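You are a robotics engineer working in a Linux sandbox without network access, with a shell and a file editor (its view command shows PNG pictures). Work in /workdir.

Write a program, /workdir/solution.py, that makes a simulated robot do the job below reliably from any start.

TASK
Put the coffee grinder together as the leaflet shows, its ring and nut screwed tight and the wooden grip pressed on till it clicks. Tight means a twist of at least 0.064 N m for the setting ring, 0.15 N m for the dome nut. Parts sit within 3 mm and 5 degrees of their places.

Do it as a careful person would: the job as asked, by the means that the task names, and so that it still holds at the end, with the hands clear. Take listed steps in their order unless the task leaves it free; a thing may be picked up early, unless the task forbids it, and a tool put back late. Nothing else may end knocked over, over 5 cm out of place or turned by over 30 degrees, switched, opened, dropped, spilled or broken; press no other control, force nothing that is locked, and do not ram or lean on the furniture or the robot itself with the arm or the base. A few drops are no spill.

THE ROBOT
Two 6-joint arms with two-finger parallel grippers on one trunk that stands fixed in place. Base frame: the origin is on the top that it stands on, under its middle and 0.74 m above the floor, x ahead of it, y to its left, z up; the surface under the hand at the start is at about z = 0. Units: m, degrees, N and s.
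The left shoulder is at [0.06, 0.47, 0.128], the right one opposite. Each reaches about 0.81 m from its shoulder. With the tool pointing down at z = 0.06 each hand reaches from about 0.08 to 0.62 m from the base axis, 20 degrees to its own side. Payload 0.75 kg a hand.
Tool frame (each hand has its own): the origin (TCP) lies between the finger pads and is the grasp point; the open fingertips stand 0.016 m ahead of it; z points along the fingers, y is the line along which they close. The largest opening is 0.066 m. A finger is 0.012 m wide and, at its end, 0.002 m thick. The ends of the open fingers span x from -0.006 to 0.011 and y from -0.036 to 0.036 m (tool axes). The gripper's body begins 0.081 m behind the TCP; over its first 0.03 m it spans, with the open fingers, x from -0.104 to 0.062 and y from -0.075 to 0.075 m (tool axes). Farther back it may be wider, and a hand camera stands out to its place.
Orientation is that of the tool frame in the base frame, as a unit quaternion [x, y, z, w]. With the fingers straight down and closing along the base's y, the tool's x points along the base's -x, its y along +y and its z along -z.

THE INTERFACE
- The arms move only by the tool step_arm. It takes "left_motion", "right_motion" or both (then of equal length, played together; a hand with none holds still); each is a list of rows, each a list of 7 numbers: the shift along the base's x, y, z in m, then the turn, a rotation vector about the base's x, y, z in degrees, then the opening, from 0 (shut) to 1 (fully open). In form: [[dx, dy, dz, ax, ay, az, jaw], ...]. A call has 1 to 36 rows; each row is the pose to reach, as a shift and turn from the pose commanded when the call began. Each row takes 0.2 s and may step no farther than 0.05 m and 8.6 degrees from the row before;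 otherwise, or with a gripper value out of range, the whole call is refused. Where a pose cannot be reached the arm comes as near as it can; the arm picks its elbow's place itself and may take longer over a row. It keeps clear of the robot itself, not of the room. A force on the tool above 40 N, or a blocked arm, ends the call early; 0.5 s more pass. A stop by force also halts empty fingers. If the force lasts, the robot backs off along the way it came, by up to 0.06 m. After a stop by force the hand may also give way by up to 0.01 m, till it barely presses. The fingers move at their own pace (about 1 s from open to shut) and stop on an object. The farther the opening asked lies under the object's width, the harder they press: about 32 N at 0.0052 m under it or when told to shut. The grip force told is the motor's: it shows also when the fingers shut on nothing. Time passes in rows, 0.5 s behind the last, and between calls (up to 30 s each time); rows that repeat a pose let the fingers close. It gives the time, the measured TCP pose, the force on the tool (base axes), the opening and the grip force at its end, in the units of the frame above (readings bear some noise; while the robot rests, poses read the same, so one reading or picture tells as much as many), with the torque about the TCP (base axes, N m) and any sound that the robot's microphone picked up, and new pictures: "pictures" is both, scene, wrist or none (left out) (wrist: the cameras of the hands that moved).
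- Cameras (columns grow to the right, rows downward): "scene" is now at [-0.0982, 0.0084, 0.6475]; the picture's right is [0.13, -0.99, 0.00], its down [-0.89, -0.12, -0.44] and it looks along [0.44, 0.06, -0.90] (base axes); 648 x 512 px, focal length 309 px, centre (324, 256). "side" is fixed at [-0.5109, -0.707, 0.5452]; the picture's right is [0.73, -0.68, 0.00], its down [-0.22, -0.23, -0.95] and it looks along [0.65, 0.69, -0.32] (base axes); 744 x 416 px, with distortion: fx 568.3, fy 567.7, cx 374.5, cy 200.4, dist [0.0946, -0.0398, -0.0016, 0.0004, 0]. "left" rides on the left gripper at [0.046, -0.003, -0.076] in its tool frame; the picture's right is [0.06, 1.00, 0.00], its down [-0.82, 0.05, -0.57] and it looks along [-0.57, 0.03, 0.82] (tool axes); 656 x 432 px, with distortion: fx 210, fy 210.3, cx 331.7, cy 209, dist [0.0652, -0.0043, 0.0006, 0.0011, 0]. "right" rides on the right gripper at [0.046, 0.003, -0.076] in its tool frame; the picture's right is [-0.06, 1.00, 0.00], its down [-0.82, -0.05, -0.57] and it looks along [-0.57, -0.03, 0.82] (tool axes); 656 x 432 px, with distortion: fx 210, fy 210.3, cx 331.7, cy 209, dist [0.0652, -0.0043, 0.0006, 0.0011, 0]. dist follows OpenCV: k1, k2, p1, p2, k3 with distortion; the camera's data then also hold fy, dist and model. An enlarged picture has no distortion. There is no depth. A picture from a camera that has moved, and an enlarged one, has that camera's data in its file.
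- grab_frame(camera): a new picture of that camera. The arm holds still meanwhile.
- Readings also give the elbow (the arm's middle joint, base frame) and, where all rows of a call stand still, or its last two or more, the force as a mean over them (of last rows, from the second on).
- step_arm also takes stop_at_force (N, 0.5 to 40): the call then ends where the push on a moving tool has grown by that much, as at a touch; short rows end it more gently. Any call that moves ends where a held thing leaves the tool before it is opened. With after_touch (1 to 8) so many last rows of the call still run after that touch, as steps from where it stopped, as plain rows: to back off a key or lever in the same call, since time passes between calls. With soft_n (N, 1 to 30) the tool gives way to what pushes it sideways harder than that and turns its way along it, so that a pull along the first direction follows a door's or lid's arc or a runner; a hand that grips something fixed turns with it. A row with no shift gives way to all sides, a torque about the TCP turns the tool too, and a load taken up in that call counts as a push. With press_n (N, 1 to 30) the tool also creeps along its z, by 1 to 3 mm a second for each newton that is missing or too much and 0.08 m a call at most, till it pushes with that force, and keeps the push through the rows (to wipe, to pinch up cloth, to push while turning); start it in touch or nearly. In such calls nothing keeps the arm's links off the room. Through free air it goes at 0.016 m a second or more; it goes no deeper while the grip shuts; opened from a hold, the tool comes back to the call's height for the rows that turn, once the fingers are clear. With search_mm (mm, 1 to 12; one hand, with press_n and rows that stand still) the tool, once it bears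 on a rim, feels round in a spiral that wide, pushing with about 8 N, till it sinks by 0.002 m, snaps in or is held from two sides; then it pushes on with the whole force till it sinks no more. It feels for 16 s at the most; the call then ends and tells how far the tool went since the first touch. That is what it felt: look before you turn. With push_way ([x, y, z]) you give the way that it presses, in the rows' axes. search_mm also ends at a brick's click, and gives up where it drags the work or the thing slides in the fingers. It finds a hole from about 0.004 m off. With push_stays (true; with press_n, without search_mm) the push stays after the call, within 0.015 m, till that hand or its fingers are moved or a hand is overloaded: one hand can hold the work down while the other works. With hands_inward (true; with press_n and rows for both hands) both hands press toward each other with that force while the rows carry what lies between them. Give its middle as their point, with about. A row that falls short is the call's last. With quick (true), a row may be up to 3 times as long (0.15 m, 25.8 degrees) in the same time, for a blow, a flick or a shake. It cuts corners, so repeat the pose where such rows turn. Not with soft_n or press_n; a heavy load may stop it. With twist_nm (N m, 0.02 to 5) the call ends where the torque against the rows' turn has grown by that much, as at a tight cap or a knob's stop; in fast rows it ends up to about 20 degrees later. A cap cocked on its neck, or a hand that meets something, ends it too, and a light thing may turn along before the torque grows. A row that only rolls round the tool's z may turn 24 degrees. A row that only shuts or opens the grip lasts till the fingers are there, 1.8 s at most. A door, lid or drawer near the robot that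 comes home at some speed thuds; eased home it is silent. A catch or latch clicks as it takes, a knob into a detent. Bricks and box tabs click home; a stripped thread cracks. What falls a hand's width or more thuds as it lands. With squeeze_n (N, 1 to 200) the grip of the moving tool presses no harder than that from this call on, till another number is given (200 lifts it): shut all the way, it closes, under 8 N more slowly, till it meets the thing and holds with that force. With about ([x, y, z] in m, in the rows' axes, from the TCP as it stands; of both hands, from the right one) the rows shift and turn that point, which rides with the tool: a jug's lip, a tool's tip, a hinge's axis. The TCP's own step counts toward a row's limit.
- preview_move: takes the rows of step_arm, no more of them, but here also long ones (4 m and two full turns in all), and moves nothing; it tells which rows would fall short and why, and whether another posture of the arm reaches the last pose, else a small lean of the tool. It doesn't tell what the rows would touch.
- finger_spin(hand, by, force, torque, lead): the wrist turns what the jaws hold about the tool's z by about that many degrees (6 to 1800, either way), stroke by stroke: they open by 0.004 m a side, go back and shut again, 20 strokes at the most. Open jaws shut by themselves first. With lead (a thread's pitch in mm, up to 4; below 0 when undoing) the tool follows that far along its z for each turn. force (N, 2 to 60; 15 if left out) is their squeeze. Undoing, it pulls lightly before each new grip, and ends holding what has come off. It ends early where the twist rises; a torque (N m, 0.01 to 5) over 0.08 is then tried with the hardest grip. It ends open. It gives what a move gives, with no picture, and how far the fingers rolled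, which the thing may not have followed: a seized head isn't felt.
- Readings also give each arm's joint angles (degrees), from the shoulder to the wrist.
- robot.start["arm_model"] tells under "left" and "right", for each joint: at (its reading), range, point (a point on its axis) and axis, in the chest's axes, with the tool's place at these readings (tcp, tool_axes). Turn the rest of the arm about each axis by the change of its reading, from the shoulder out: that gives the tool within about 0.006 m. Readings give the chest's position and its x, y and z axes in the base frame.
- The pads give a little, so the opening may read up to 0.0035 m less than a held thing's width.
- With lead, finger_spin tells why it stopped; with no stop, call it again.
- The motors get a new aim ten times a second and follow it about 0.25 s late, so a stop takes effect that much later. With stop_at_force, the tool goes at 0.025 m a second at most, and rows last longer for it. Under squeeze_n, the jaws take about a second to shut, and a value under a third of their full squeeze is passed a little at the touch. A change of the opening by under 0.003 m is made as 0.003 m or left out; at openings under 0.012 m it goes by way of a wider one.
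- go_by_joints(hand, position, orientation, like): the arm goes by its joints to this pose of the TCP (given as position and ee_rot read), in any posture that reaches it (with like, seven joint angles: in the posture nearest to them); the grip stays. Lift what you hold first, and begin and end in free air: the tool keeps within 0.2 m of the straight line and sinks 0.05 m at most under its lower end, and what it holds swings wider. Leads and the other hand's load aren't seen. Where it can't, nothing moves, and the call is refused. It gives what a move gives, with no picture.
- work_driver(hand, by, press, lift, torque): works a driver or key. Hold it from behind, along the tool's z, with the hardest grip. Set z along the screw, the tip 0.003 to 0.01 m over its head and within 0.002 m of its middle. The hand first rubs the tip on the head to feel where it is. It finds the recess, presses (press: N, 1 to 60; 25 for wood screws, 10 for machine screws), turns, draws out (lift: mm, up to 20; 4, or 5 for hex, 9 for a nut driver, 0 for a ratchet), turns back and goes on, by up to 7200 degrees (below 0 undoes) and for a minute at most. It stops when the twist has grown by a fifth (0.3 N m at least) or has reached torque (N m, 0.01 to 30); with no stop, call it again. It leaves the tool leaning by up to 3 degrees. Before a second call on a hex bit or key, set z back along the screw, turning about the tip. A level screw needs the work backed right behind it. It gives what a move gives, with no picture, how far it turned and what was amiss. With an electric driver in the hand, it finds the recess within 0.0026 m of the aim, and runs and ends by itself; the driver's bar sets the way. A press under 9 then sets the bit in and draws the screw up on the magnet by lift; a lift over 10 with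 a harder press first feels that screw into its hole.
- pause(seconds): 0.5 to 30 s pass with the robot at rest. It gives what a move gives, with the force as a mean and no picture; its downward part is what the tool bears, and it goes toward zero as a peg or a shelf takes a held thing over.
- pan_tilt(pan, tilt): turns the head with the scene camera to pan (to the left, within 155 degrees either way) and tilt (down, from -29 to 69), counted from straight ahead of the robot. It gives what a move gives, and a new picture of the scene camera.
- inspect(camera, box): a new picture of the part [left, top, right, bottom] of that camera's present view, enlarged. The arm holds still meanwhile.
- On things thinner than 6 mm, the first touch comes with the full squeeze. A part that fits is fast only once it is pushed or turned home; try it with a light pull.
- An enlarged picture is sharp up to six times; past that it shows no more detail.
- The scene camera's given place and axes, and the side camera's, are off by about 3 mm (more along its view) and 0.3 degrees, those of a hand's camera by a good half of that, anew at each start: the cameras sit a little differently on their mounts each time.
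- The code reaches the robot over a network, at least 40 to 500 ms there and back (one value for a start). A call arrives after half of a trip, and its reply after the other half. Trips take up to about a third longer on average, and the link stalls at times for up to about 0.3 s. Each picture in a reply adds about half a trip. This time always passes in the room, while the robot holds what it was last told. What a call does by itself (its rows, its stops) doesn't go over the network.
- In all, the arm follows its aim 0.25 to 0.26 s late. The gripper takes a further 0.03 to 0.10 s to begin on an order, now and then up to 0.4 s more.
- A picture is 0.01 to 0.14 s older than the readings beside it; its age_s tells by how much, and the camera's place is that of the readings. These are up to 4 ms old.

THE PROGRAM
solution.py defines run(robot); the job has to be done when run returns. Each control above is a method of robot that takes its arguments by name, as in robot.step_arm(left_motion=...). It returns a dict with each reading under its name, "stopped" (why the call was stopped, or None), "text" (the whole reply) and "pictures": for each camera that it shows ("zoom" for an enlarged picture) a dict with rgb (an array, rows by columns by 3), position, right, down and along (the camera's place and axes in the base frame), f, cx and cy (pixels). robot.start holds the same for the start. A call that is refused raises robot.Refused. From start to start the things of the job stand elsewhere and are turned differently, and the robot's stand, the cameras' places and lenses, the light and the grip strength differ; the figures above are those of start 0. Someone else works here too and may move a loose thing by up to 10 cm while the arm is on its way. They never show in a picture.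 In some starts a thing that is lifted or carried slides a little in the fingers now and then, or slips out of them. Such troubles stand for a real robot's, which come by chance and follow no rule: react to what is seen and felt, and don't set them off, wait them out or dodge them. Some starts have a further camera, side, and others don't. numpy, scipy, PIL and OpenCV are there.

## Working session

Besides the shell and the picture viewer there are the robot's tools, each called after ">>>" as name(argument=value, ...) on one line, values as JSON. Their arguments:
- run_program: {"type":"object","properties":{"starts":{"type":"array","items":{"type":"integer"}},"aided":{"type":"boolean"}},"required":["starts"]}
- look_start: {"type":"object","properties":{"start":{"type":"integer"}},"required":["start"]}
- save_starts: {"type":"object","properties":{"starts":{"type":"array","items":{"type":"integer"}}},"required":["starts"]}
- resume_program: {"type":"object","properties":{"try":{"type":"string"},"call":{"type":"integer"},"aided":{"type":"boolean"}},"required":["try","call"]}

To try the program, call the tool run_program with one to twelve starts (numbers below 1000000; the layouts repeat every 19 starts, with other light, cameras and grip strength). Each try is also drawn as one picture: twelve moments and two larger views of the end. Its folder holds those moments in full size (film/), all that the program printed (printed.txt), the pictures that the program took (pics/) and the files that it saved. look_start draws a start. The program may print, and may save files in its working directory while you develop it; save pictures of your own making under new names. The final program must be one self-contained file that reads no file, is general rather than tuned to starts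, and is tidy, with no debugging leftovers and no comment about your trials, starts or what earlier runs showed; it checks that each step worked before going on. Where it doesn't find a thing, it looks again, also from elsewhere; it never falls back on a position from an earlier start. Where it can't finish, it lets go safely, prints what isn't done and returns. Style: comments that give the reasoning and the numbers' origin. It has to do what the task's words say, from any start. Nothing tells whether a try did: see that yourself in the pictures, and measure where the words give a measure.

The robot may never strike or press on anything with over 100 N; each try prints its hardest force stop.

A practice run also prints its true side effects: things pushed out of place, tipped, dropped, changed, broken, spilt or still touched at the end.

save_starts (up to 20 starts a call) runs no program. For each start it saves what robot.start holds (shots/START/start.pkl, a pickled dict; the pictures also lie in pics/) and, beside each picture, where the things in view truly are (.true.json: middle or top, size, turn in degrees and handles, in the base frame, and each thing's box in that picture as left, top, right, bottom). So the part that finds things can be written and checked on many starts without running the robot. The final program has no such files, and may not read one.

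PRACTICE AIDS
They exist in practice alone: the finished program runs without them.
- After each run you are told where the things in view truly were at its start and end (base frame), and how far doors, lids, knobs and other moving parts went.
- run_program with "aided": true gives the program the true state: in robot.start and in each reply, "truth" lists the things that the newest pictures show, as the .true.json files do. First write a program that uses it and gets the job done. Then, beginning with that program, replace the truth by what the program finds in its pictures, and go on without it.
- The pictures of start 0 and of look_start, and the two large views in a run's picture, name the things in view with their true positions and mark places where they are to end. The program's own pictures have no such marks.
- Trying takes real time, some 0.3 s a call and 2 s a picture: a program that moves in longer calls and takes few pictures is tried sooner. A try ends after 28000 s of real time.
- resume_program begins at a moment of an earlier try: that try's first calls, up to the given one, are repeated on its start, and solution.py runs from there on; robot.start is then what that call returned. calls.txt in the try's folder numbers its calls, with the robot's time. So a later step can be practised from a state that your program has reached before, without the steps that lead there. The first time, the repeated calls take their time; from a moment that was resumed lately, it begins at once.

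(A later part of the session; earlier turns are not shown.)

```bash
cd /workdir/dev; cat src/78_room.py; sed -n 1,230p src/80_steps.py
```

```text
# ---------------------------------------------------------------------------------------------
# The work place. Both hands have to reach the grinder, and the drawer needs a free run.
# ---------------------------------------------------------------------------------------------

def drawer_at(cell, out, up=0.0):
    """The drawer's pose when it stands out by so much. Shut, its front lies on the body's wall."""
    return cell.frame_of(BODY) @ pose((0, -0.0184 - out, DRAWER.seat + up))


def drawer_run(cell):
    return {'in': [drawer_at(cell, 0.047), drawer_at(cell, 0.12, -0.008), drawer_at(cell, 0.12, 0.03)]}


def slide(start, end, count):
    step = gap(start, end)
    return [nudged(start, step * share) for share in np.linspace(0, 1, count)]


def in_the_way(things, start, end, margin):
    """The things that the body would sweep between two poses, that would stand in the drawer's run,
    or that would be too near the grinder to be taken later."""
    owners, rods = things
    sweep = []
    for frame in slide(start, end, 10):
        flat = np.abs((rods[:, :2] - frame[:2, 3]) @ frame[:2, :2]) - 0.06
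        sweep.append(norm(np.maximum(flat, 0), axis=1) + np.minimum(flat.max(axis=1), 0) - rods[:, 3])
    swept = np.min(sweep, axis=0) < np.minimum(0.012, sweep[0] - MM)
    flat = (rods[:, :2] - end[:2, 3]) @ end[:2, :2]
    run = norm(np.maximum(np.abs(flat - (0, -0.12)) - (0.042, 0.062), 0), axis=1) - rods[:, 3] < margin
    near = norm(flat, axis=1) - rods[:, 3] < KEEP_OUT + margin + 0.015 * (owners == CRANK)  # the hand lies across the crank
    return (set(owners[swept]) | set(owners[run & (rods[:, 2] > 0.009)]) - {DRAWER}
            | set(owners[near]) - {DRAWER, BURR, BOARD, None})


def best_drag(cell, end, without):
    """The cost, the arm and the grasp on the body's rim for sliding it to a pose."""
    path, options = slide(cell.frame_of(BODY), end, 7), [(np.inf, None, None)]
    for arm, side, facing, lean in itertools.product(cell.arms, (1, -1), BODY.facings, rad([0, 15, -15])):
        grasp = hand_at(BODY.hold * (1, side, 1), facing, lean)
        frames = [each @ grasp for each in path]
        if all(arm.reaches(each) for each in frames) and np.abs(np.diff([arm.joints_for(each) for each in frames], axis=0)).max() < 1:
            frames += [shifted(frames[0], UP * 0.05), shifted(frames[-1], UP * 0.04)]
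            options.append((burden(cell, arm, frames, BODY.width + SPARE, (BODY, *without)) + abs(lean) * 3, arm, grasp))
    return min(options, key=lambda option: option[0])


def work_places(cell):
    """Poses for the body, each with a rough cost and the parts that would have to make way, the cheapest first."""
    start, things = cell.frame_of(BODY), footprints(cell)
    del things[BODY]
    things = np.concatenate([[thing] * len(rods) for thing, rods in things.items()]), np.concatenate(list(things.values()))
    ends = [pose((x, y, start[2, 3]), rz(yaw_of(start) + turn)) for x in np.arange(0.215, 0.36, 0.02)
            for y in np.arange(-0.11, 0.2, 0.02) for turn in rad(np.arange(-160, 181, 20))]
    options = []
    for end in [start] + ends:
        margin = 0 if end is start else 0.006  # a drag ends a little off
        near, far = sorted(norm((end[:3, 3] - arm.shoulder)[:2]) + margin for arm in cell.arms)
        if near < 0.505 and far < 0.7 and end[0, 3] > 0.195:  # the nearer hand has to stand upright over the nut
            blockers = in_the_way(things, start, end, margin)
            if not blockers & {None, BOARD, SHAFT, WASHER}:
                step = gap(start, end)
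                cost = 1.5 * (end is not start) + norm(step[:3]) / 0.15 + abs(step[5]) / 2 + 2 * len(blockers)
                options.append((cost + max(near - 0.48, 0) / 0.03 + max(far - 0.58, 0) / 0.03, end, blockers))
    return sorted(options, key=lambda option: option[0])


def plan_work_place(cell):
    """The pose for the body that makes the least work. Gives it, the parts that have to make way,
    and the arm and grasp to drag the body (no arm if it may stay)."""
    start, least, best, tried = cell.frame_of(BODY), np.inf, None, 0
    for cost, end, blockers in work_places(cell):
        if cost + 0.7 >= least or (best and tried > 25):
            break
        with cell.supposing(BODY, end):
            run = drawer_run(cell)['in']
            cost += min(lean / 2 + burden(cell, arm, [each @ grasp for each in run], WIDEST, (DRAWER, *blockers))
                        for (lean, _, grasp), arm in itertools.product(grasps(DRAWER), cell.arms) if lean < 2)
        drag = (0, None, None) if np.allclose(end, start) or cost >= least else best_drag(cell, end, blockers)
        if cost + drag[0] < least:
            tried += 1
            with cell.supposing(BODY, end):
                cost += drag[0] + 2 * (DRAWER not in blockers and not best_way(cell, DRAWER, drawer_run(cell), blockers))
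                if cost < least and best_way(cell, SHAFT, {yaw: [end @ pose(UP * up, rz(yaw)) for up in (0.054, 0.12)] for yaw in SHAFT.yaws}, blockers):
                    least, best = cost, (end, blockers, *drag[1:])
    if not best:
        raise Trouble('there is no room for the work')
    return best


def drag_body(cell, arm, grasp, end):
    """Slides the body by its rim, since it is too heavy to lift. It may turn in the fingers, so it
    is looked at after each leg."""
    close_on(cell, arm, BODY, grasp, grasp)
    step = gap(cell.frame_of(BODY), end)
    for frame in slide(cell.frame_of(BODY), end, int(max(norm(step[:3]) / 0.06, abs(step[5]) / rad(40))) + 2)[1:]:
        arm.line(frame @ inv(cell.belief.values[BODY]), speed=0.05, free=False)
        if not see_load(cell, arm) or norm(gap(cell.frame_of(BODY), frame) * [1, 1, 1, 0, 0, 0.06]) > 0.025:
            break
    else:
        # Friction holds it back by some millimetres, so the last aim lies as far beyond.
        lag = gap(cell.frame_of(BODY), end) * [1, 1, 0, 0, 0, 1]
        arm.line(nudged(end, lag) @ inv(cell.belief.values[BODY]), speed=0.05, free=False)
    arm.line(arm.tool(), free=False)
    let_go(cell, arm, None, BODY.height + 0.035)
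    frame = cell.frame_of(BODY)
    cell.note(BODY, pose(frame[:3, 3] * [1, 1, 0], rz(yaw_of(frame))), spread([4, 4, 0.3], [0.1, 0.1, 4]))
    if not cell.look(arm, BODY, least=0.6):
        cell.lose(BODY)
        raise Trouble('the body is not where it was slid to')


def make_room(cell):
    for _ in range(12):
        end, blockers, arm, grasp = plan_work_place(cell)
        if blockers:
            part = min(blockers, key=PARTS.index)
            with cell.supposing(BODY, end):
                goals = drawer_run(cell) if part is DRAWER else {yaw: [end @ pose(UP * up, rz(yaw)) for up in (part.seat, 0.2)] for yaw in part.yaws}
            move_aside(cell, part, goals, [end @ pose((0, -0.1, 0))] + slide(cell.frame_of(BODY), end, 6))
        elif arm:
            drag_body(cell, arm, grasp, end)
        else:
            return
    raise Trouble('the body does not come to its work place')
# ---------------------------------------------------------------------------------------------
# The steps of the leaflet
# ---------------------------------------------------------------------------------------------

TAIL = 0.085  # from the crank's hub to its pin
# Where a part's aim lies at each try (mm, and degrees for a keyed part). The first two trust the pictures.
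DITHER = [(0, 0, 0), (0, 0, 0), (1.5, 0, -1.5), (-0.8, 1.3, 1.5), (-0.8, -1.3, 3)]


def see_body(cell, arm):
    if not cell.look(arm, BODY) and not cell.look(None, BODY):
        cell.lose(BODY)
        raise Trouble('the body is not where it was')


def hold_fast(cell, arm):
    if not see_load(cell, arm):
        raise Trouble(f'the {arm.load} has turned in the fingers')


def put_drawer_in(cell):
    """The opening is only 1.4 mm wider than the drawer. So the drawer goes in askew, one corner
    first, is pushed against that side of the opening, and is straightened there."""
    if DRAWER in cell.mounted():
        return shut_drawer(cell)
    tell_front(cell)
    make_room(cell)
    arm, _ = fetch(cell, DRAWER, drawer_run(cell))
    back = pose((0, 0.0566, 0))

    def aim(out, up=0.0, aside=0.0, skew=0.0):
        return drawer_at(cell, out, up) @ back @ pose((aside, 0, 0), rz(skew)) @ inv(back) @ inv(cell.belief.values[DRAWER])

    def standing_out():
        return (DRAWER.hold - apply(inv(drawer_at(cell, 0)) @ cell.frame_of(DRAWER), DRAWER.hold))[1]

    # The drawer's back is over the body's base plate from 98 mm out, and meets the opening at 86 mm.
    arm.travel(aim(0.105, 0.03))
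    hold_fast(cell, arm)
    see_body(cell, arm)
    arm.line(aim(0.094, 0.008), speed=0.05)
    for side, further in ((1, 0), (-1, 0), (1, 1.5 * MM), (-1, 1.5 * MM)):
        hold_fast(cell, arm)
        skew, off = side * rad(8), side * (2.5 * MM + further)
        arm.line(aim(0.093, 0.5 * MM, -off, skew), speed=0.03, free=False)
        arm.settle(aim(0.093, 0.5 * MM, -off, skew), MM, (cell.belief.values[DRAWER] @ back)[:3, 3], 0.8 * MM, tries=3)
        for way in ((0.086, 0, -off, skew), (0.086, 0, off, skew), (0.084, 0, off, skew / 4), (0.078, 0, off / 2), (0.07, 0), (0.058, 0), (0.047, 0)):
            arm.line(aim(*way), speed=0.025, free=False)
            if standing_out() > way[0] + 0.006:
                break
        if standing_out() < 0.066:
            break
        arm.line(aim(0.094, 0.003), speed=0.03, free=False)
        cell.belief.loosen(BODY, spread([1.5, 1.5, 0], [0, 0, 1.5]))
        see_body(cell, arm)
    else:
        raise Trouble('the drawer does not go into its opening')
    out = standing_out()
    cell.hand_over(DRAWER, BODY, spread(1, 1))
    cell.belief.put(DRAWER, inv(cell.frame_of(BODY)) @ drawer_at(cell, out), spread([0.6, 2, 1], [3, 0.5, 1]))
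    arm.grip(WIDEST)
    arm.line(shifted(arm.tool(), UP * 0.035 - cell.frame_of(BODY)[:3, 1] * 0.03), speed=0.06)
    shut_drawer(cell)


def shut_drawer(cell):
    """Pushes on the knob with the fingertips nearly shut."""
    def standing_out():
        return -(inv(drawer_at(cell, 0)) @ cell.frame_of(DRAWER))[1, 3]

    options = []
    for arm, facing, lean in itertools.product(cell.arms, DRAWER.facings, rad(LEANS)):
        pusher = hand_at(np.array([0, -0.0625, 0.02]), facing, lean)
        frames = [drawer_at(cell, out, up) @ pusher for out, up in ((0, 0), (standing_out() + 0.01, 0), (standing_out() + 0.01, 0.03))]
        options.append((burden(cell, arm, frames, 0.005, (DRAWER,)) + abs(lean) + norm(gap(arm.tool(), frames[2])[3:]) / 2, arm, pusher))
    cost, arm, pusher = min(options, key=lambda option: option[0])
    if cost == np.inf:
        raise Trouble('no hand can shut the drawer')
    make_way(cell, arm)
    arm.travel(drawer_at(cell, standing_out() + 0.012, 0.035) @ pusher, 0.005)
    arm.line(drawer_at(cell, standing_out() + 0.012) @ pusher, speed=0.06)
    for out in (0.025, 0.01, *np.arange(0.002, -0.012, -0.003)):
        if out < standing_out():
            arm.line(drawer_at(cell, out) @ pusher, speed=0.04, free=False)
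            if arm.miss(drawer_at(cell, out) @ pusher) @ cell.frame_of(BODY)[:3, 1] < (-0.0035 if out < 0 else -0.008):
                break
    out = max(-(inv(drawer_at(cell, 0) @ pusher) @ arm.tool())[:3, 3] @ pusher[1, :3], 0)
    arm.line(drawer_at(cell, out + 0.012) @ pusher)
    arm.opening = WIDEST
    arm.line(drawer_at(cell, out + 0.04, 0.035) @ pusher)
    cell.belief.loosen(BODY, spread([1, 3, 0], [0, 0, 1.5], cell.frame_of(BODY)))
    cell.belief.put(DRAWER, inv(cell.frame_of(BODY)) @ drawer_at(cell, out), spread([0.6, 1.5, 0.3], 0.4))
    see_body(cell, arm)
    cell.look(arm, DRAWER)
    if standing_out() > 2.2 * MM:
        raise Trouble('the drawer is not shut')


def seat_of(cell, part, yaw, up=0.0):
    """A part's pose on its way down to its seat. Up high it is centred on the shaft's tip, since the
    shaft may lean till the hopper holds it; lower down on the body's axis."""
    if part is GRIP:
        return pose(apply(cell.frame_of(CRANK), (TAIL, 0, 0.008)) + UP * up, rz(yaw))
    body = cell.frame_of(BODY)
    place = apply(body, (0, 0, part.seat + up))
    if SHAFT in cell.mounted():
        tip = apply(cell.frame_of(SHAFT), (0, 0, SHAFT.height))
        place[:2] += (tip - place)[:2] * np.clip((part.seat + up - HOPPER.seat) / 0.06, 0, 1)
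    return pose(place, rz(yaw_of(cell.frame_of(SHAFT) if part is CRANK else body) + yaw))


def put_on(cell, part, marks, yaws=None, free=0.0, floor=-4 * MM, within=3 * MM):
    """Takes a part and lowers it onto its seat. The marks are the parts by which it is aimed; it
    comes down by the height called free below the grinder's top before it can meet anything.
    Gives the arm, which still holds it."""
    clear = grinder_top(cell) - seat_of(cell, part, 0)[2, 3]
    goals = {yaw: [seat_of(cell, part, yaw, up) for up in (0, clear + 0.018)] for yaw in (part.yaws if yaws is None else yaws)}
    arm, yaw = fetch(cell, part, goals)
    play = {CRANK: rad(9), BURR: rad(2), HOPPER: rad(1.5)}.get(part, 0)

    def aim(up, stray=(0, 0, 0)):
        stray = dither + stray
        return shifted(seat_of(cell, part, yaw + stray[2] * play, up), stray * [MM, MM, 0]) @ inv(cell.belief.values[part])

    def feel_around(up, radius):
        ring = [(radius * np.cos(angle), radius * np.sin(angle), radius * np.sin(2 * angle) / 2) for angle in np.linspace(0, 2 * np.pi, 13)]
        arm.follow([arm.joints_for(aim(up, stray)) for stray in ring], free=False)

    # It first stops short of the axis, where the camera sees past the part.
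    dither = np.zeros(3)
    hover = shifted(aim(clear + 0.016), -0.02 * aim(0)[:3, 0] * [1, 1, 0])
    arm.travel(hover if arm.reaches(hover) else aim(clear + 0.016))
    up = clear - free + 0.004
    for attempt, dither in enumerate(np.array(DITHER)):
        hold_fast(cell, arm)
        see_body(cell, arm)
        for mark in marks:
            cell.look(arm, mark)
        if part is SHAFT:  # the hand's camera looks along it and can't tell well how it hangs
            cell.look(None, SHAFT)
        if not attempt and free:
            arm.line(aim(clear + 0.008))
        arm.line(aim(up), speed=0.05, free=not attempt)
        arm.settle(aim(up), 0.7 * MM, cell.belief.values[part][:3, 3], tries=4)
        up = lower(cell, arm, aim, floor)
        for radius in (1.6, 2.6):
            if up > within and part is not SHAFT:
                feel_around(up - 3 * MM, radius)
                up = lower(cell, arm, aim, floor)
        see_load(cell, arm)
        up = (cell.frame_of(part) - seat_of(cell, part, yaw))[2, 3]
        if up < within:
            return arm
        up += 0.006
        arm.line(aim(up), speed=0.03, free=False)
        cell.belief.loosen(BODY, spread([0.5, 0.5, 0], [0, 0, 0.5]))
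        if SHAFT in cell.mounted():
            cell.belief.loosen(SHAFT, spread(0, [0.3, 0.3, 10] if HOPPER in cell.mounted() else [1.5, 1.5, 10]))
        if part is GRIP:
            see_crank(cell, arm)
    raise Trouble(f'the {part} does not go down onto its seat')


def leave_on(cell, arm, shift=0.6, lean=0.6):
    """Lets a part go on its seat, which centres it to within so many mm and degrees, and sees that it stays."""
    part = arm.load
    let_go(cell, arm, BODY, max(grinder_top(cell), cell.frame_of(part)[2, 3] + part.height) + 0.012)
    seat = seat_of(cell, GRIP, 0, MM) if part is GRIP else cell.frame_of(BODY) @ pose(UP * part.seat, rz(yaw_of(cell.belief.values[part])))
    cell.belief.put(part, inv(cell.frame_of(BODY)) @ seat, spread([shift, shift, 0.7], [lean, lean, 3]))
    if not cell.look(arm, part, least=0.35) and not cell.look(None, part, least=0.35):
        cell.lose(part)
        raise Trouble(f'the {part} is not on its seat')


def put_burr_in(cell):
    leave_on(cell, put_on(cell, BURR, [], free=0.009))


def put_shaft_in(cell):
    leave_on(cell, put_on(cell, SHAFT, [BURR], free=0.019), lean=1.5)


def put_spring_on(cell):
    leave_on(cell, put_on(cell, SPRING, [SHAFT]), shift=1, lean=1.5)


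def put_hopper_on(cell):
    leave_on(cell, put_on(cell, HOPPER, [SHAFT], free=0.03), shift=0.4, lean=0.3)
    cell.belief.put(SHAFT, pose(UP * SHAFT.seat, rz(yaw_of(cell.belief.values[SHAFT]))), spread(0.4, [0.25, 0.25, 15]))


def put_ring_on(cell):
    leave_on(cell, put_on(cell, RING, [SHAFT]))


def put_washer_on(cell):
    leave_on(cell, put_on(cell, WASHER, [SHAFT]))


def put_spacer_on(cell):
    leave_on(cell, put_on(cell, SPACER, [SHAFT]))


def put_crank_on(cell):
    """The crank has to point where the other hand can hold it for the nut. If none of the square's
    four ways does, the shaft is turned first."""
    def choices(turn):
        cranks = {yaw: seat_of(cell, CRANK, yaw - turn) for yaw in SHAFT.yaws}
        goals = {yaw: [crank, shifted(crank, UP * 0.035)] for yaw, crank in cranks.items() if best_hold(cell, crank)}
        return [yaw for yaw, goal in goals.items() if any(burden(cell, arm, [each @ grasp for each in goal], CRANK.width + LOOSE, (CRANK,)) < 1.5
                                                          for (_, _, grasp), arm in itertools.product(grasps(CRANK), cell.arms))]

    arm = nearest_arm(cell)
    for _ in range(3):
        make_way(cell, arm)
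        arm.travel(on_axis(arm, apply(cell.frame_of(SHAFT), (0, 0, SHAFT.height + 0.012)), 0) @ pose((-0.025, 0, 0)), WIDEST)
        cell.belief.loosen(SHAFT, spread(0, [0, 0, 30]))
        see_body(cell, arm)
        cell.look(arm, SHAFT)
        yaws = choices(0)
        if yaws:
            arm = put_on(cell, CRANK, [SHAFT], yaws, floor=-1 * MM)
            let_go(cell, arm, BODY, grinder_top(cell) + 0.02)
            return see_crank(cell, arm)
        turn = max(rad([45, 30, 60, 15, 75]), key=lambda turn: len(choices(turn)))
        flats = wrap(yaw_of(on_axis(arm, cell.frame_of(SHAFT)[:3, 3], 0)) - yaw_of(cell.frame_of(SHAFT)), np.pi / 2)
        spin(cell, arm, SHAFT, 0.118, flats, turn)
    raise Trouble('there is no way to put the crank on')
```

```bash
cd /workdir/dev; sed -n 230,470p src/80_steps.py; cat hooks.py y1.py build.py
```

```text
def see_crank(cell, arm):
    """The crank may swing round with the shaft. Till the nut is tight it may also droop by 13 degrees."""
    yaw = yaw_of(cell.belief.values[CRANK])
    for droop, swing in ((0, 8), (6, 8), (12, 8), (0, 30), (10, 30)):
        cell.belief.put(CRANK, pose(UP * CRANK.seat, rz(yaw) @ ry(rad(droop))), spread([0.7, 0.7, 1], [2, 2.5, swing], rz(yaw)))
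        if cell.look(arm, CRANK, least=0.5):
            if GRIP in cell.mounted():
                cell.belief.put(GRIP, inv(cell.frame_of(BODY)) @ seat_of(cell, GRIP, 0), spread(1, 1))
            return
    raise Trouble('the crank is not seen on the shaft')


def put_nut_on(cell):
    leave_on(cell, put_on(cell, NUT, [SHAFT]), lean=1.5)


# Screwing

STROKE = rad(140)  # the last joint rolls this far to either side


def nearest_arm(cell):
    return min(cell.arms, key=lambda arm: norm(arm.shoulder - cell.frame_of(BODY)[:3, 3]))


def on_axis(arm, point, roll):
    """The tool pointing down with its tips at a point and its last joint at the given angle. The axis
    of that joint passes a millimetre beside the point, so that the part lies well on the pads."""
    frame = pose(point + UP * GRIP_POINT[2], ry(np.pi))
    return frame @ pose(axes=rz(roll - arm.side * arm.joints_for(frame)[5])) @ pose((-MM, 0, 0))


def spin(cell, arm, part, height, roll, angle):
    """Takes the shaft, or the nut on it, at a height on that part, and turns it gently clockwise with all that it carries."""
    def aim(up, roll):
        return on_axis(arm, apply(cell.frame_of(part), UP * (height + up)), roll)

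    arm.travel(aim(0.045, roll), part.width + LOOSE)
    see_body(cell, arm)
    cell.look(arm, part)
    arm.line(aim(0, roll), speed=0.05)
    arm.settle(aim(0, roll), MM, (0, 0, GRIP_POINT[2]), MM, tries=4)
    arm.grip(0, 15)
    arm.send([arm.command @ pose(axes=rz(each)) for each in angle * (1 - np.cos(np.linspace(0, np.pi, 4 + int(angle / rad(5))))) / 2])
    arm.grip(part.width + LOOSE)
    arm.line(aim(0.045, arm.roll()), speed=0.07)
    for each in {SHAFT, CRANK, NUT, GRIP} & {*cell.mounted()}:
        cell.belief.put(each, pose(axes=rz(-angle)) @ cell.belief.values[each], spread(0.5, [0.4, 0.4, 5]))


def wind(arm, tight):
    """One clockwise stroke. Tells whether the twist has come to the tight one."""
    while arm.roll() < STROKE - rad(8):
        if arm.turn(STROKE - arm.roll(), twist_nm=0.08):
            break
        # That stop also comes by chance, so the twist is felt in small steps.
        twists = []
        while arm.roll() < STROKE + rad(15) and (len(twists) < 4 or max(twists[-3:]) > 0.08):
            arm.turn(rad(3))
            twists.append(arm.twist())
            if len(twists) > 1 and min(twists[-2:]) > tight:
                return True
    return False


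def screw_down(cell, arm, part, home, pitch, tight, squeeze):
    """Turns a part down its thread, stroke by stroke, till it is tight near the height called home."""
    def aim(up, roll=-STROKE):
        return on_axis(arm, apply(cell.frame_of(part), part.hold + UP * up), roll)

    arm.travel(aim(grinder_top(cell) + 0.012 - cell.frame_of(part)[2, 3]), part.width + LOOSE)
    see_body(cell, arm)
    cell.look(arm, part)
    for _ in range(14):
        arm.line(aim(0), speed=0.05)
        arm.settle(aim(0), MM, (0, 0, GRIP_POINT[2]), MM, tries=4)
        arm.grip(0, squeeze)
        if abs(arm.width() - part.width + 1.5 * MM) > 4 * MM:
            raise Trouble(f'the fingers missed the {part}')
        arm.send([shifted(arm.command, -UP * 3 * MM)])  # the thread draws the part down
        is_tight = wind(arm, tight)
        height = max(cell.belief.values[part][2, 3] - pitch * (arm.roll() + STROKE) / (2 * np.pi), home)
        arm.grip(part.width + LOOSE)
        arm.resume()
        arm.follow(arm.between([arm.joints(), arm.joints_for(aim(MM, arm.roll() if is_tight else -STROKE))]))
        cell.belief.put(part, pose(UP * height), spread([0.4, 0.4, 0.7], 0.5))
        cell.look(arm, part, least=0.35)
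        if is_tight and cell.belief.values[part][2, 3] < (home + part.seat) / 2:
            cell.belief.put(part, pose(UP * home), spread([0.5, 0.5, 0.4], 0.4))
            return
        if is_tight:
            arm.follow(arm.between([arm.joints(), arm.joints_for(aim(MM))]))
    raise Trouble(f'the {part} does not come tight')


def rise(cell, arm):
    arm.line(shifted(arm.tool(), UP * (grinder_top(cell) + 0.015 - apply(arm.tool(), GRIP_POINT)[2])), speed=0.07)


def tighten_ring(cell):
    arm = nearest_arm(cell)
    make_way(cell, arm)
    screw_down(cell, arm, RING, 0.1392, 1.5 * MM, tight=0.14, squeeze=18)
    rise(cell, arm)


def best_hold(cell, crank):
    """How one hand can hold the crank's tail from the side while the other turns the nut over it.
    Gives both arms and the holding tool's pose on the crank, or None."""
    options = []
    for turner, holder in itertools.permutations(cell.arms):
        rolls = [on_axis(turner, apply(cell.frame_of(BODY), UP * NUT.seat), roll) for roll in np.linspace(-STROKE, STROKE, 9)]
        cost = burden(cell, turner, [rolls[4], shifted(rolls[4], UP * 0.03)], NUT.width + LOOSE, PARTS)
        swept = np.concatenate([turner.balls(turner.joints_for(each), NUT.width + LOOSE)[-40:] for each in rolls])
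        for lean, skew in itertools.product(rad([-70, 70, -60, -80]), rad([0, 15, -15, 30, -30])):
            hold = backed(hand_at(np.array([TAIL, 0, 0.004]), np.pi * (lean > 0) + skew, lean), -0.004)
            frames = [crank @ hold, shifted(crank @ hold, -UP * 0.02), backed(crank @ hold, 0.04)]
            total = cost + burden(cell, holder, frames, 0.04, (CRANK,)) + abs(skew)
            if total < np.inf:
                balls = holder.balls(holder.joints_for(frames[0]), 0.022)
                apart = np.min(norm(balls[:, None, :3] - swept[:, :3], axis=2) - balls[:, 3:] - swept[:, 3])
                options += [(total + max(0.03 - apart, 0) * 100, turner, holder, hold)] * bool(apart > 0.008)
    return min(options, key=lambda option: option[0])[1:] if options else None


def level_crank(cell):
    return pose(apply(cell.frame_of(BODY), UP * CRANK.seat), rz(yaw_of(cell.frame_of(CRANK))))


def tighten_nut(cell):
    """The shaft turns freely, so the other hand holds the crank, level, against the twist."""
    way = best_hold(cell, level_crank(cell))
    if not way:
        raise Trouble('no hand can hold the crank')
    turner, holder, hold = way

    def at_tail():
        return shifted(level_crank(cell) @ hold, apply(cell.frame_of(CRANK), (TAIL, 0, 0.004)) - apply(level_crank(cell), (TAIL, 0, 0.004)))

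    make_way(cell, holder)
    holder.travel(backed(at_tail(), 0.04), 0.04)
    see_crank(cell, holder)
    holder.line(at_tail(), speed=0.05)
    holder.settle(at_tail(), 2 * MM)
    holder.grip(0, 15)
    if not 0.016 < holder.width() < 0.025:
        raise Trouble('the fingers missed the crank')
    goal = level_crank(cell) @ hold
    holder.line(goal, speed=0.04, free=False)
    holder.line(shifted(goal, -UP * holder.miss(goal)[2]), speed=0.04, free=False)
    cell.belief.put(CRANK, inv(cell.frame_of(BODY)) @ level_crank(cell), spread(0.7, [1, 2, 2]))
    screw_down(cell, turner, NUT, 0.1773, MM, tight=0.23, squeeze=200)
    rise(cell, turner)
    holder.grip(0.04)
    holder.line(backed(holder.tool(), 0.04), speed=0.06)
    holder.park()


# The wooden grip

def swing_crank(cell, yaw):
    """Turns the crank to a direction on the body by its nut; clockwise only, which can't loosen that."""
    arm = nearest_arm(cell)
    for _ in range(5):
        angle = (yaw_of(cell.belief.values[CRANK]) - yaw + rad(3)) % (2 * np.pi) - rad(3)
        if angle < rad(3):
            return
        angle = min(angle, 2 * STROKE)
        make_way(cell, arm)
        spin(cell, arm, NUT, NUT.hold[2], -angle / 2, angle)
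        arm.park()
        see_crank(cell, None)
    raise Trouble('the crank does not stay where it is turned to')


def best_pinch(cell, crank):
    """How a hand can come from the side, with one finger over the grip and one under the crank.
    Gives the cost, the arm and the tool's pose on the crank."""
    options = []
    for arm, skew, side, rise in itertools.product(cell.arms, rad(np.arange(-90, 91, 15)), (1, -1), rad([0, 8])):
        axes = rz(np.pi + skew) @ ry(np.pi / 2 + rise) @ rz(side * np.pi / 2)
        pinch = pose((TAIL, 0, 0.0225) - axes @ (GRIP_POINT - (0, 0, 0.004)), axes)
        cost = burden(cell, arm, [crank @ backed(pinch, away) for away in (0, 0.025, 0.05)], WIDEST, (CRANK, GRIP))
        options.append((cost + abs(skew) / 3 + 4 * rise, arm, pinch))
    return min(options, key=lambda option: option[0])


def put_grip_on(cell):
    """First the crank is turned, if need be, to where the grip can be put on and pressed."""
    def cost(turn):
        crank = level_crank(cell) @ pose(axes=rz(-turn))
        goals = {yaw: [crank @ pose((TAIL, 0, up), rz(yaw)) for up in (0.008, 0.045)] for yaw in GRIP.yaws}
        pinch = best_pinch(cell, crank)[0]
        return pinch + 1.5 * (turn > 0) + (0 if pinch < np.inf and best_way(cell, GRIP, goals, (CRANK,)) else 3)

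    turn = min(rad(np.arange(0, 360, 30)), key=cost) if cost(0) > 1.5 else 0
    swing_crank(cell, yaw_of(cell.belief.values[CRANK]) - turn)
    cell.snaps = 0
    leave_on(cell, put_on(cell, GRIP, [CRANK], floor=-1 * MM, within=4.5 * MM), shift=1, lean=1.5)


def press_grip(cell):
    """The grip and the crank's tail are squeezed together, so that the press doesn't tip the grinder."""
    if cell.snaps:
        return
    cost, arm, pinch = best_pinch(cell, level_crank(cell))
    if cost == np.inf:
        raise Trouble('no hand can press the grip')
    make_way(cell, arm)
    arm.travel(backed(cell.frame_of(CRANK) @ pinch, 0.05), WIDEST)
    see_crank(cell, arm)
    arm.line(cell.frame_of(CRANK) @ pinch, speed=0.05)
    arm.settle(cell.frame_of(CRANK) @ pinch, 1.5 * MM)
    arm.grip(0)
    arm.send([arm.command] * 3)
    arm.grip(WIDEST)
    arm.line(backed(arm.tool(), 0.05), speed=0.06)
    see_crank(cell, arm)
    if not cell.snaps:
        raise Trouble('the grip has not clicked')


def finish(cell):
    """Turns the crank as in the leaflet's last picture, and sees that the parts which show are in place."""
    swing_crank(cell, 0)
    make_way(cell)
    see_body(cell, None)
    missing = [str(part) for part in (HOPPER, NUT, GRIP) if not cell.look(None, part, least=0.35)]
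    if missing:
        raise Trouble(f'the {" and the ".join(missing)} cannot be seen in place')


# Each step with the part that it puts on, if any.
STEPS = [('drawer in', put_drawer_in, None), ('ring burr in', put_burr_in, BURR), ('shaft in', put_shaft_in, SHAFT),
         ('spring on', put_spring_on, SPRING), ('hopper on', put_hopper_on, HOPPER), ('setting ring on', put_ring_on, RING),
         ('setting ring tight', tighten_ring, None), ('washer on', put_washer_on, WASHER), ('spacer on', put_spacer_on, SPACER),
         ('crank on', put_crank_on, CRANK), ('dome nut on', put_nut_on, NUT), ('dome nut tight', tighten_nut, None),
         ('wooden grip on', put_grip_on, GRIP), ('wooden grip pressed', press_grip, None), ('last check', finish, None)]
# ---- development hooks ----
import pickle, time, os, base64, zlib, traceback
np.set_printoptions(precision=2, suppress=True, linewidth=200)
DEV = dict(n=0, log=[], truth={}, calls=0, cell=None, t0=time.time())
def log(*a):
    c = DEV['cell']
    DEV['log'].append(f"[{DEV['calls']}|{c.readings['t'] if c else 0:.0f}] " + ' '.join(str(x) for x in a))
    with open('log.txt', 'a') as f: f.write(DEV['log'][-1] + '\n')
_call = Cell.call
def call(self, name, **k):
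    DEV['cell'] = self
    r = _call(self, name, **k); DEV['calls'] += 1
    for t in r.get('truth') or []: DEV['truth'][t['name']] = dict(t, at=DEV['calls'])
    extra = [l for l in r['text'].split('\n') if not l.startswith(('t:', 'left_', 'right_', 'chest', 'head pan', 'left joints allow', 'right joints allow', 'truth')) and 'times; it has' not in l and 'stops so far' not in l and l.strip()]
    if name in ('grab_frame', 'pan_tilt'): extra = []
    if extra or r.get('stopped'): log('  >>', name, r.get('stopped'), ' | '.join(l for l in extra if l != r.get('stopped'))[:400])
    return r
Cell.call = call
def overlay(self, tag=''):
    arm, pic, part, frame, expected, others, score, surprise, aside = self.last_fit
    im = pic.rgb.copy()
    for fr, col in ((expected, (255, 255, 0)), (frame, (255, 0, 255))):
        o = Outline(pic, part.shape, fr, others, step=5 if col[1] else 3, most=3000)
        if len(o.points):
            for u, v in np.round(o.project(fr)[1]).astype(int): im[v, u] = col
    DEV['n'] += 1; name = f"f{DEV['calls']:04d}_{DEV['n'] % 10}_{arm.name[0] if arm else 's'}_{part.name.split()[-1]}.jpg"
    cv2.imwrite(name, im[..., ::-1], [1, 92])
    with open('fits.pkl', 'ab') as f: pickle.dump(dict(name=name, part=part.name, jpg=cv2.imencode('.jpg', pic.rgb, [1, 96])[1].tobytes(), f=pic.f, centre=pic.centre, frame=frame, score=score, held=bool(arm) and self.carriers.get(part) is arm, width=arm.width() if arm else 0,
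        others=[(next((p.name for p in PARTS + [BOARD] if p.shape is sh), 'fingers'), fr) for sh, fr in others]), f)
    g = gap(expected, frame)
    log(f"  fit {arm.name if arm else 'scene'} {part.name} {score:.2f} chi {surprise:.0f} sd {aside * 1000:.1f} d {(g[:3] * 1000).round(1)} {deg(g[3:]).round(1)} {name}")
_fit = Cell.fit
def fit(self, *a, **k):
    s = _fit(self, *a, **k)
    if k.get('learn', True) or s > 0.5: overlay(self)
    return s
Cell.fit = fit
_lm = Cell.learn_mount
def learn_mount(self, arm): _lm(self, arm); overlay(self)
Cell.learn_mount = learn_mount
def true_frame(part):
    t = DEV['truth'][part.name]; T = pose(t['centre'], rz(rad(t['yaw'])))
    T[:3, 3] -= T[:3, :3] @ (part.shape.middle * [1, 1, 0]); T[2, 3] = t['foot_top_z'][0]
    return T
def tell(cell, *parts):
    for p in parts:
        f = cell.frame_of(p); t = DEV['truth'].get(p.name)
        s = f"{p.name}: believed {(f[:3, 3] * 1000).round(1)} yaw {deg(yaw_of(f)):.1f} lean {deg(lean_of(f)):.1f}"
        if t: s += f" | true({t['at']}) {(true_frame(p)[:3, 3] * 1000).round(1)} yaw {t['yaw']} tilt {t['tilt']} top {t['foot_top_z'][1]}"
        log(s)
def snap(cell, name, arm=None, part=None, margin=0.01):
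    pic = cell.picture(arm) if part is None else cell.picture(arm, apply(cell.frame_of(part), part.hull), margin)
    if pic is not None: cv2.imwrite(f"s{DEV['calls']:04d}_{name}.jpg", pic.rgb[..., ::-1], [1, 92])
THINGS = lambda: {p.name: p for p in PARTS + [BOARD]}
class Pk(pickle.Pickler):
    def persistent_id(self, o):
        if isinstance(o, Part) and o.name in THINGS(): return o.name
        if o is DEV['cell'].robot: return 'robot'
        if isinstance(o, type) and o.__name__ in globals() and globals()[o.__name__] is o and o.__module__ == Cell.__module__: return 'class ' + o.__name__
def checkpoint(cell, name, extra=None):
    keep = cell.readings; cell.readings = {k: v for k, v in keep.items() if k not in ('pictures', 'arm_model')}; cell.last_fit = None
    with open(f'ck_{name}.pkl', 'wb') as f: Pk(f).dump((cell, DEV['calls'], DEV['truth'], extra))
    cell.readings = keep; log('checkpoint', name, 'real', round(time.time() - DEV['t0']))
def restore(robot, blob):
    import io
    class Un(pickle.Unpickler):
        def persistent_load(self, i): return robot if i == 'robot' else globals()[i[6:]] if i.startswith('class ') else THINGS()[i]
    cell, DEV['calls'], DEV['truth'], extra = Un(io.BytesIO(zlib.decompress(base64.b64decode(blob)))).load()
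    DEV['cell'] = cell
    return cell, extra
def check_found(cell):
    DEV['quiet'] = 0
    for p in cell.things():
        t = DEV['truth'].get(p.name)
        if t and cell.carriers[p] is None:
            f, F = cell.frame_of(p), true_frame(p); dy = deg(wrap(yaw_of(f) - yaw_of(F), 2 * np.pi / p.repeats)) if p.repeats else 0
            if norm((f - F)[:2, 3]) > 0.012 or abs(dy) > 6 or t['tilt'] > 3: tell(cell, p)
def traced(name, after=None, before=None):
    f = globals()[name]
    def g(*a, **k):
        log('--', name, *[x for x in a if isinstance(x, (Part, Arm))])
        if before: before(*a, **k)
        try: r = f(*a, **k)
        except Trouble as t:
            if not hasattr(t, 'told'): t.told = 1; log('TROUBLE', t)
            raise
        if after: after(r, *a, **k)
        return r
    globals()[name] = g
def brief(f): return f"{(f[:3, 3] * 1000).round(0)} yaw {deg(yaw_of(f)):.0f}"
def tool_text(f): return f"lean {deg(np.arctan2(-f[2, 0], -f[2, 2])):.0f} facing {deg(bearing(f[:3, 1])) - 90:.0f}"
traced('close_on', before=lambda cell, arm, part, grasp, held: log('   grasp', tool_text(cell.frame_of(part) @ grasp)), after=lambda r, cell, arm, part, grasp, held: tell(cell, part))
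traced('move_aside'); traced('set_down'); traced('back_off'); traced('put_down'); traced('tell_front', after=lambda r, cell: tell(cell, BODY)); traced('spin'); traced('survey', after=lambda r, cell: check_found(cell), before=lambda cell: DEV.update(quiet=1)); traced('shut_drawer'); traced('screw_down')
traced('drag_body', after=lambda r, cell, *a: tell(cell, BODY))
traced('plan_work_place', after=lambda r, cell: log('   plan', brief(cell.frame_of(BODY)), '->', brief(r[0]), r[1], r[2]))
traced('lower', after=lambda r, cell, arm, *a, **k: log('   lowered to', round(r * 1000, 1)))
traced('put_on', after=lambda r, cell, part, *a, **k: tell(cell, part))
traced('see_crank', after=lambda r, cell, arm: tell(cell, CRANK))
traced('wind', after=lambda r, arm, tight: log('   tight' if r else '   not tight', round(deg(arm.roll()))))
_turn = Arm.turn
def turn(self, angle, **k):
    r = _turn(self, angle, **k); log(f"  turn {deg(angle):.0f} -> {deg(self.roll()):.1f} lag {deg(self.side * (self.solve(self.command)[5] - self.joints()[5])):.2f} T {self.twist():.2f} F {self.cell.readings[self.name + '_contact_force']} at {(apply(self.tool(), (0, 0, 0.0145)) * 1000).round(1)} w {self.width() * 1000:.1f} {self.cell.readings[self.name + '_grip_force']}")
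    return r
Arm.turn = turn
def dev_main(robot, last=None):
    if BLOB: cell, done = restore(robot, BLOB)
    else:
        cell, done = Cell(robot), 0; DEV['cell'] = cell
        for t in robot.start.get('truth') or []: DEV['truth'][t['name']] = dict(t, at=0)
        for arm in cell.arms: cell.learn_mount(arm)
    for k, (name, step, part) in enumerate([('survey', survey, None), ('prepare', prepare, None)] + STEPS):
        if k < done: continue
        log('=====', name); attempt(cell, step, part)
        if k == 1: calib(cell)
        if k > 1: tell(cell, *cell.mounted()[-1:])
        checkpoint(cell, '%02d' % (k + 1), k + 1)
        if name == last: break
    return cell
def calib(cell):
    for a in cell.arms:
        v = cell.belief.values; sd = np.sqrt(np.diag(cell.belief.expect(lambda x: a.tool(None, x))[1]))
        log(a.name, 'dq', deg(v[a.name + ' joints']), 'base', v[a.name + ' base'][:3, 3] * 1000, 'cam', gap(a.mount, v[a.name + ' camera'])[:3] * 1000, 'sd', sd[:3] * 1000, deg(sd[3:]), 'trim', deg(a.trim).ravel())
_follow = Arm.follow
def follow(self, path, *a, **k):
    r = _follow(self, path, *a, **k); g = gap(self.links(path[-1])[1], self.reading())
    log(f"  move {self.name[0]} n={len(path)} at {(apply(self.tool(), GRIP_POINT) * 1000).round(1)} miss {(g[:3] * 1000).round(1)} {deg(g[3:]).round(1)} F {self.cell.readings[self.name + '_contact_force']} w {self.width() * 1000:.1f}")
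    return r
Arm.follow = follow
def guarded(main):
    def run(robot):
        try: main(robot)
        except Exception as e: log(traceback.format_exc()[-1200:]); print('FAILED', repr(e)[:150])
        print('calls', DEV['calls'], 'real', round(time.time() - DEV['t0']))
    return run
run = guarded(dev_main)
import sys,glob,base64,zlib
# build.py [experiment.py] [checkpoint.pkl]   |  build.py final
src='\n\n'.join(open(f).read().strip('\n')+'\n' for f in sorted(glob.glob('/workdir/dev/src/*.py')))
if sys.argv[1]!='final':
    src+='\n\n'+open('/workdir/dev/hooks.py').read()
    if len(sys.argv)>2: src+='\nBLOB = %r\n'%base64.b64encode(zlib.compress(open(sys.argv[2],'rb').read()))
    else: src+='\nBLOB = None\n'
    src+='\n'+open(sys.argv[1]).read()
compile(src,'solution.py','exec'); open('/workdir/solution.py','w').write(src); print(src.count('\n'),'lines')
```

```bash
cd /workdir/dev; cat lg.sh; grep -n "TROUBLE\|=====\|>>" ../runs/028_start58/log.txt | cut -c1-200 | head -90
```

```text
#!/bin/bash
# lg.sh run_start from [to]  : log without the moves
sed -n "/$2/,/${3:-NEVERMATCH}/p" /workdir/runs/$1/log.txt | grep -v ' move [lr] ' | sed 's/ f0[0-9_a-z]*\.jpg//; s/  */ /g' | cut -c1-${W:-170}
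3:[2|0] ===== survey
60:[37|18] ===== prepare
77:[55|100] ===== drawer in
171:[137|286] ===== ring burr in
203:[162|333] ===== shaft in
241:[195|402] ===== spring on
288:[236|494] ===== hopper on
334:[277|580] ===== setting ring on
376:[314|656] ===== setting ring tight
407:[357|784]   >> step_arm stopped in row 17 (left hand): the torque grew by the amount asked; the commanded pose is now the measured one 
417:[364|795] ===== washer on
451:[393|858] ===== spacer on
490:[427|933] ===== crank on
508:[447|991]   >> step_arm stopped in row 12 (right hand): the held thing left the tool; the commanded pose is now the measured one heard: thud
509:[447|991] TROUBLE the crank has slipped out of the fingers
567:[495|1092] ===== dome nut on
600:[522|1151] ===== dome nut tight
666:[613|1424]   >> step_arm stopped in row 18 (left hand): the torque grew by the amount asked; the commanded pose is now the measured one 
685:[634|1462]   >> step_arm stopped in row 2 (left hand): the torque grew by the amount asked; the commanded pose is now the measured one 
723:[676|1558]   >> step_arm stopped in row 2 (left hand): the torque grew by the amount asked; the commanded pose is now the measured one 
735:[687|1586] ===== wooden grip on
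752:[702|1626] TROUBLE the wooden grip has turned in the fingers
784:[732|1688] TROUBLE the wooden grip did not stay where it was put
830:[781|1774]   >> step_arm None heard: thud
845:[792|1789] TROUBLE neither hand can move the wooden grip
854:[797|1824] TROUBLE neither hand can move the wooden grip
863:[802|1859] TROUBLE neither hand can move the wooden grip
872:[807|1894] TROUBLE neither hand can move the wooden grip
881:[812|1929] TROUBLE neither hand can move the wooden grip
887:    log('=====', name); attempt(cell, step, part)
```

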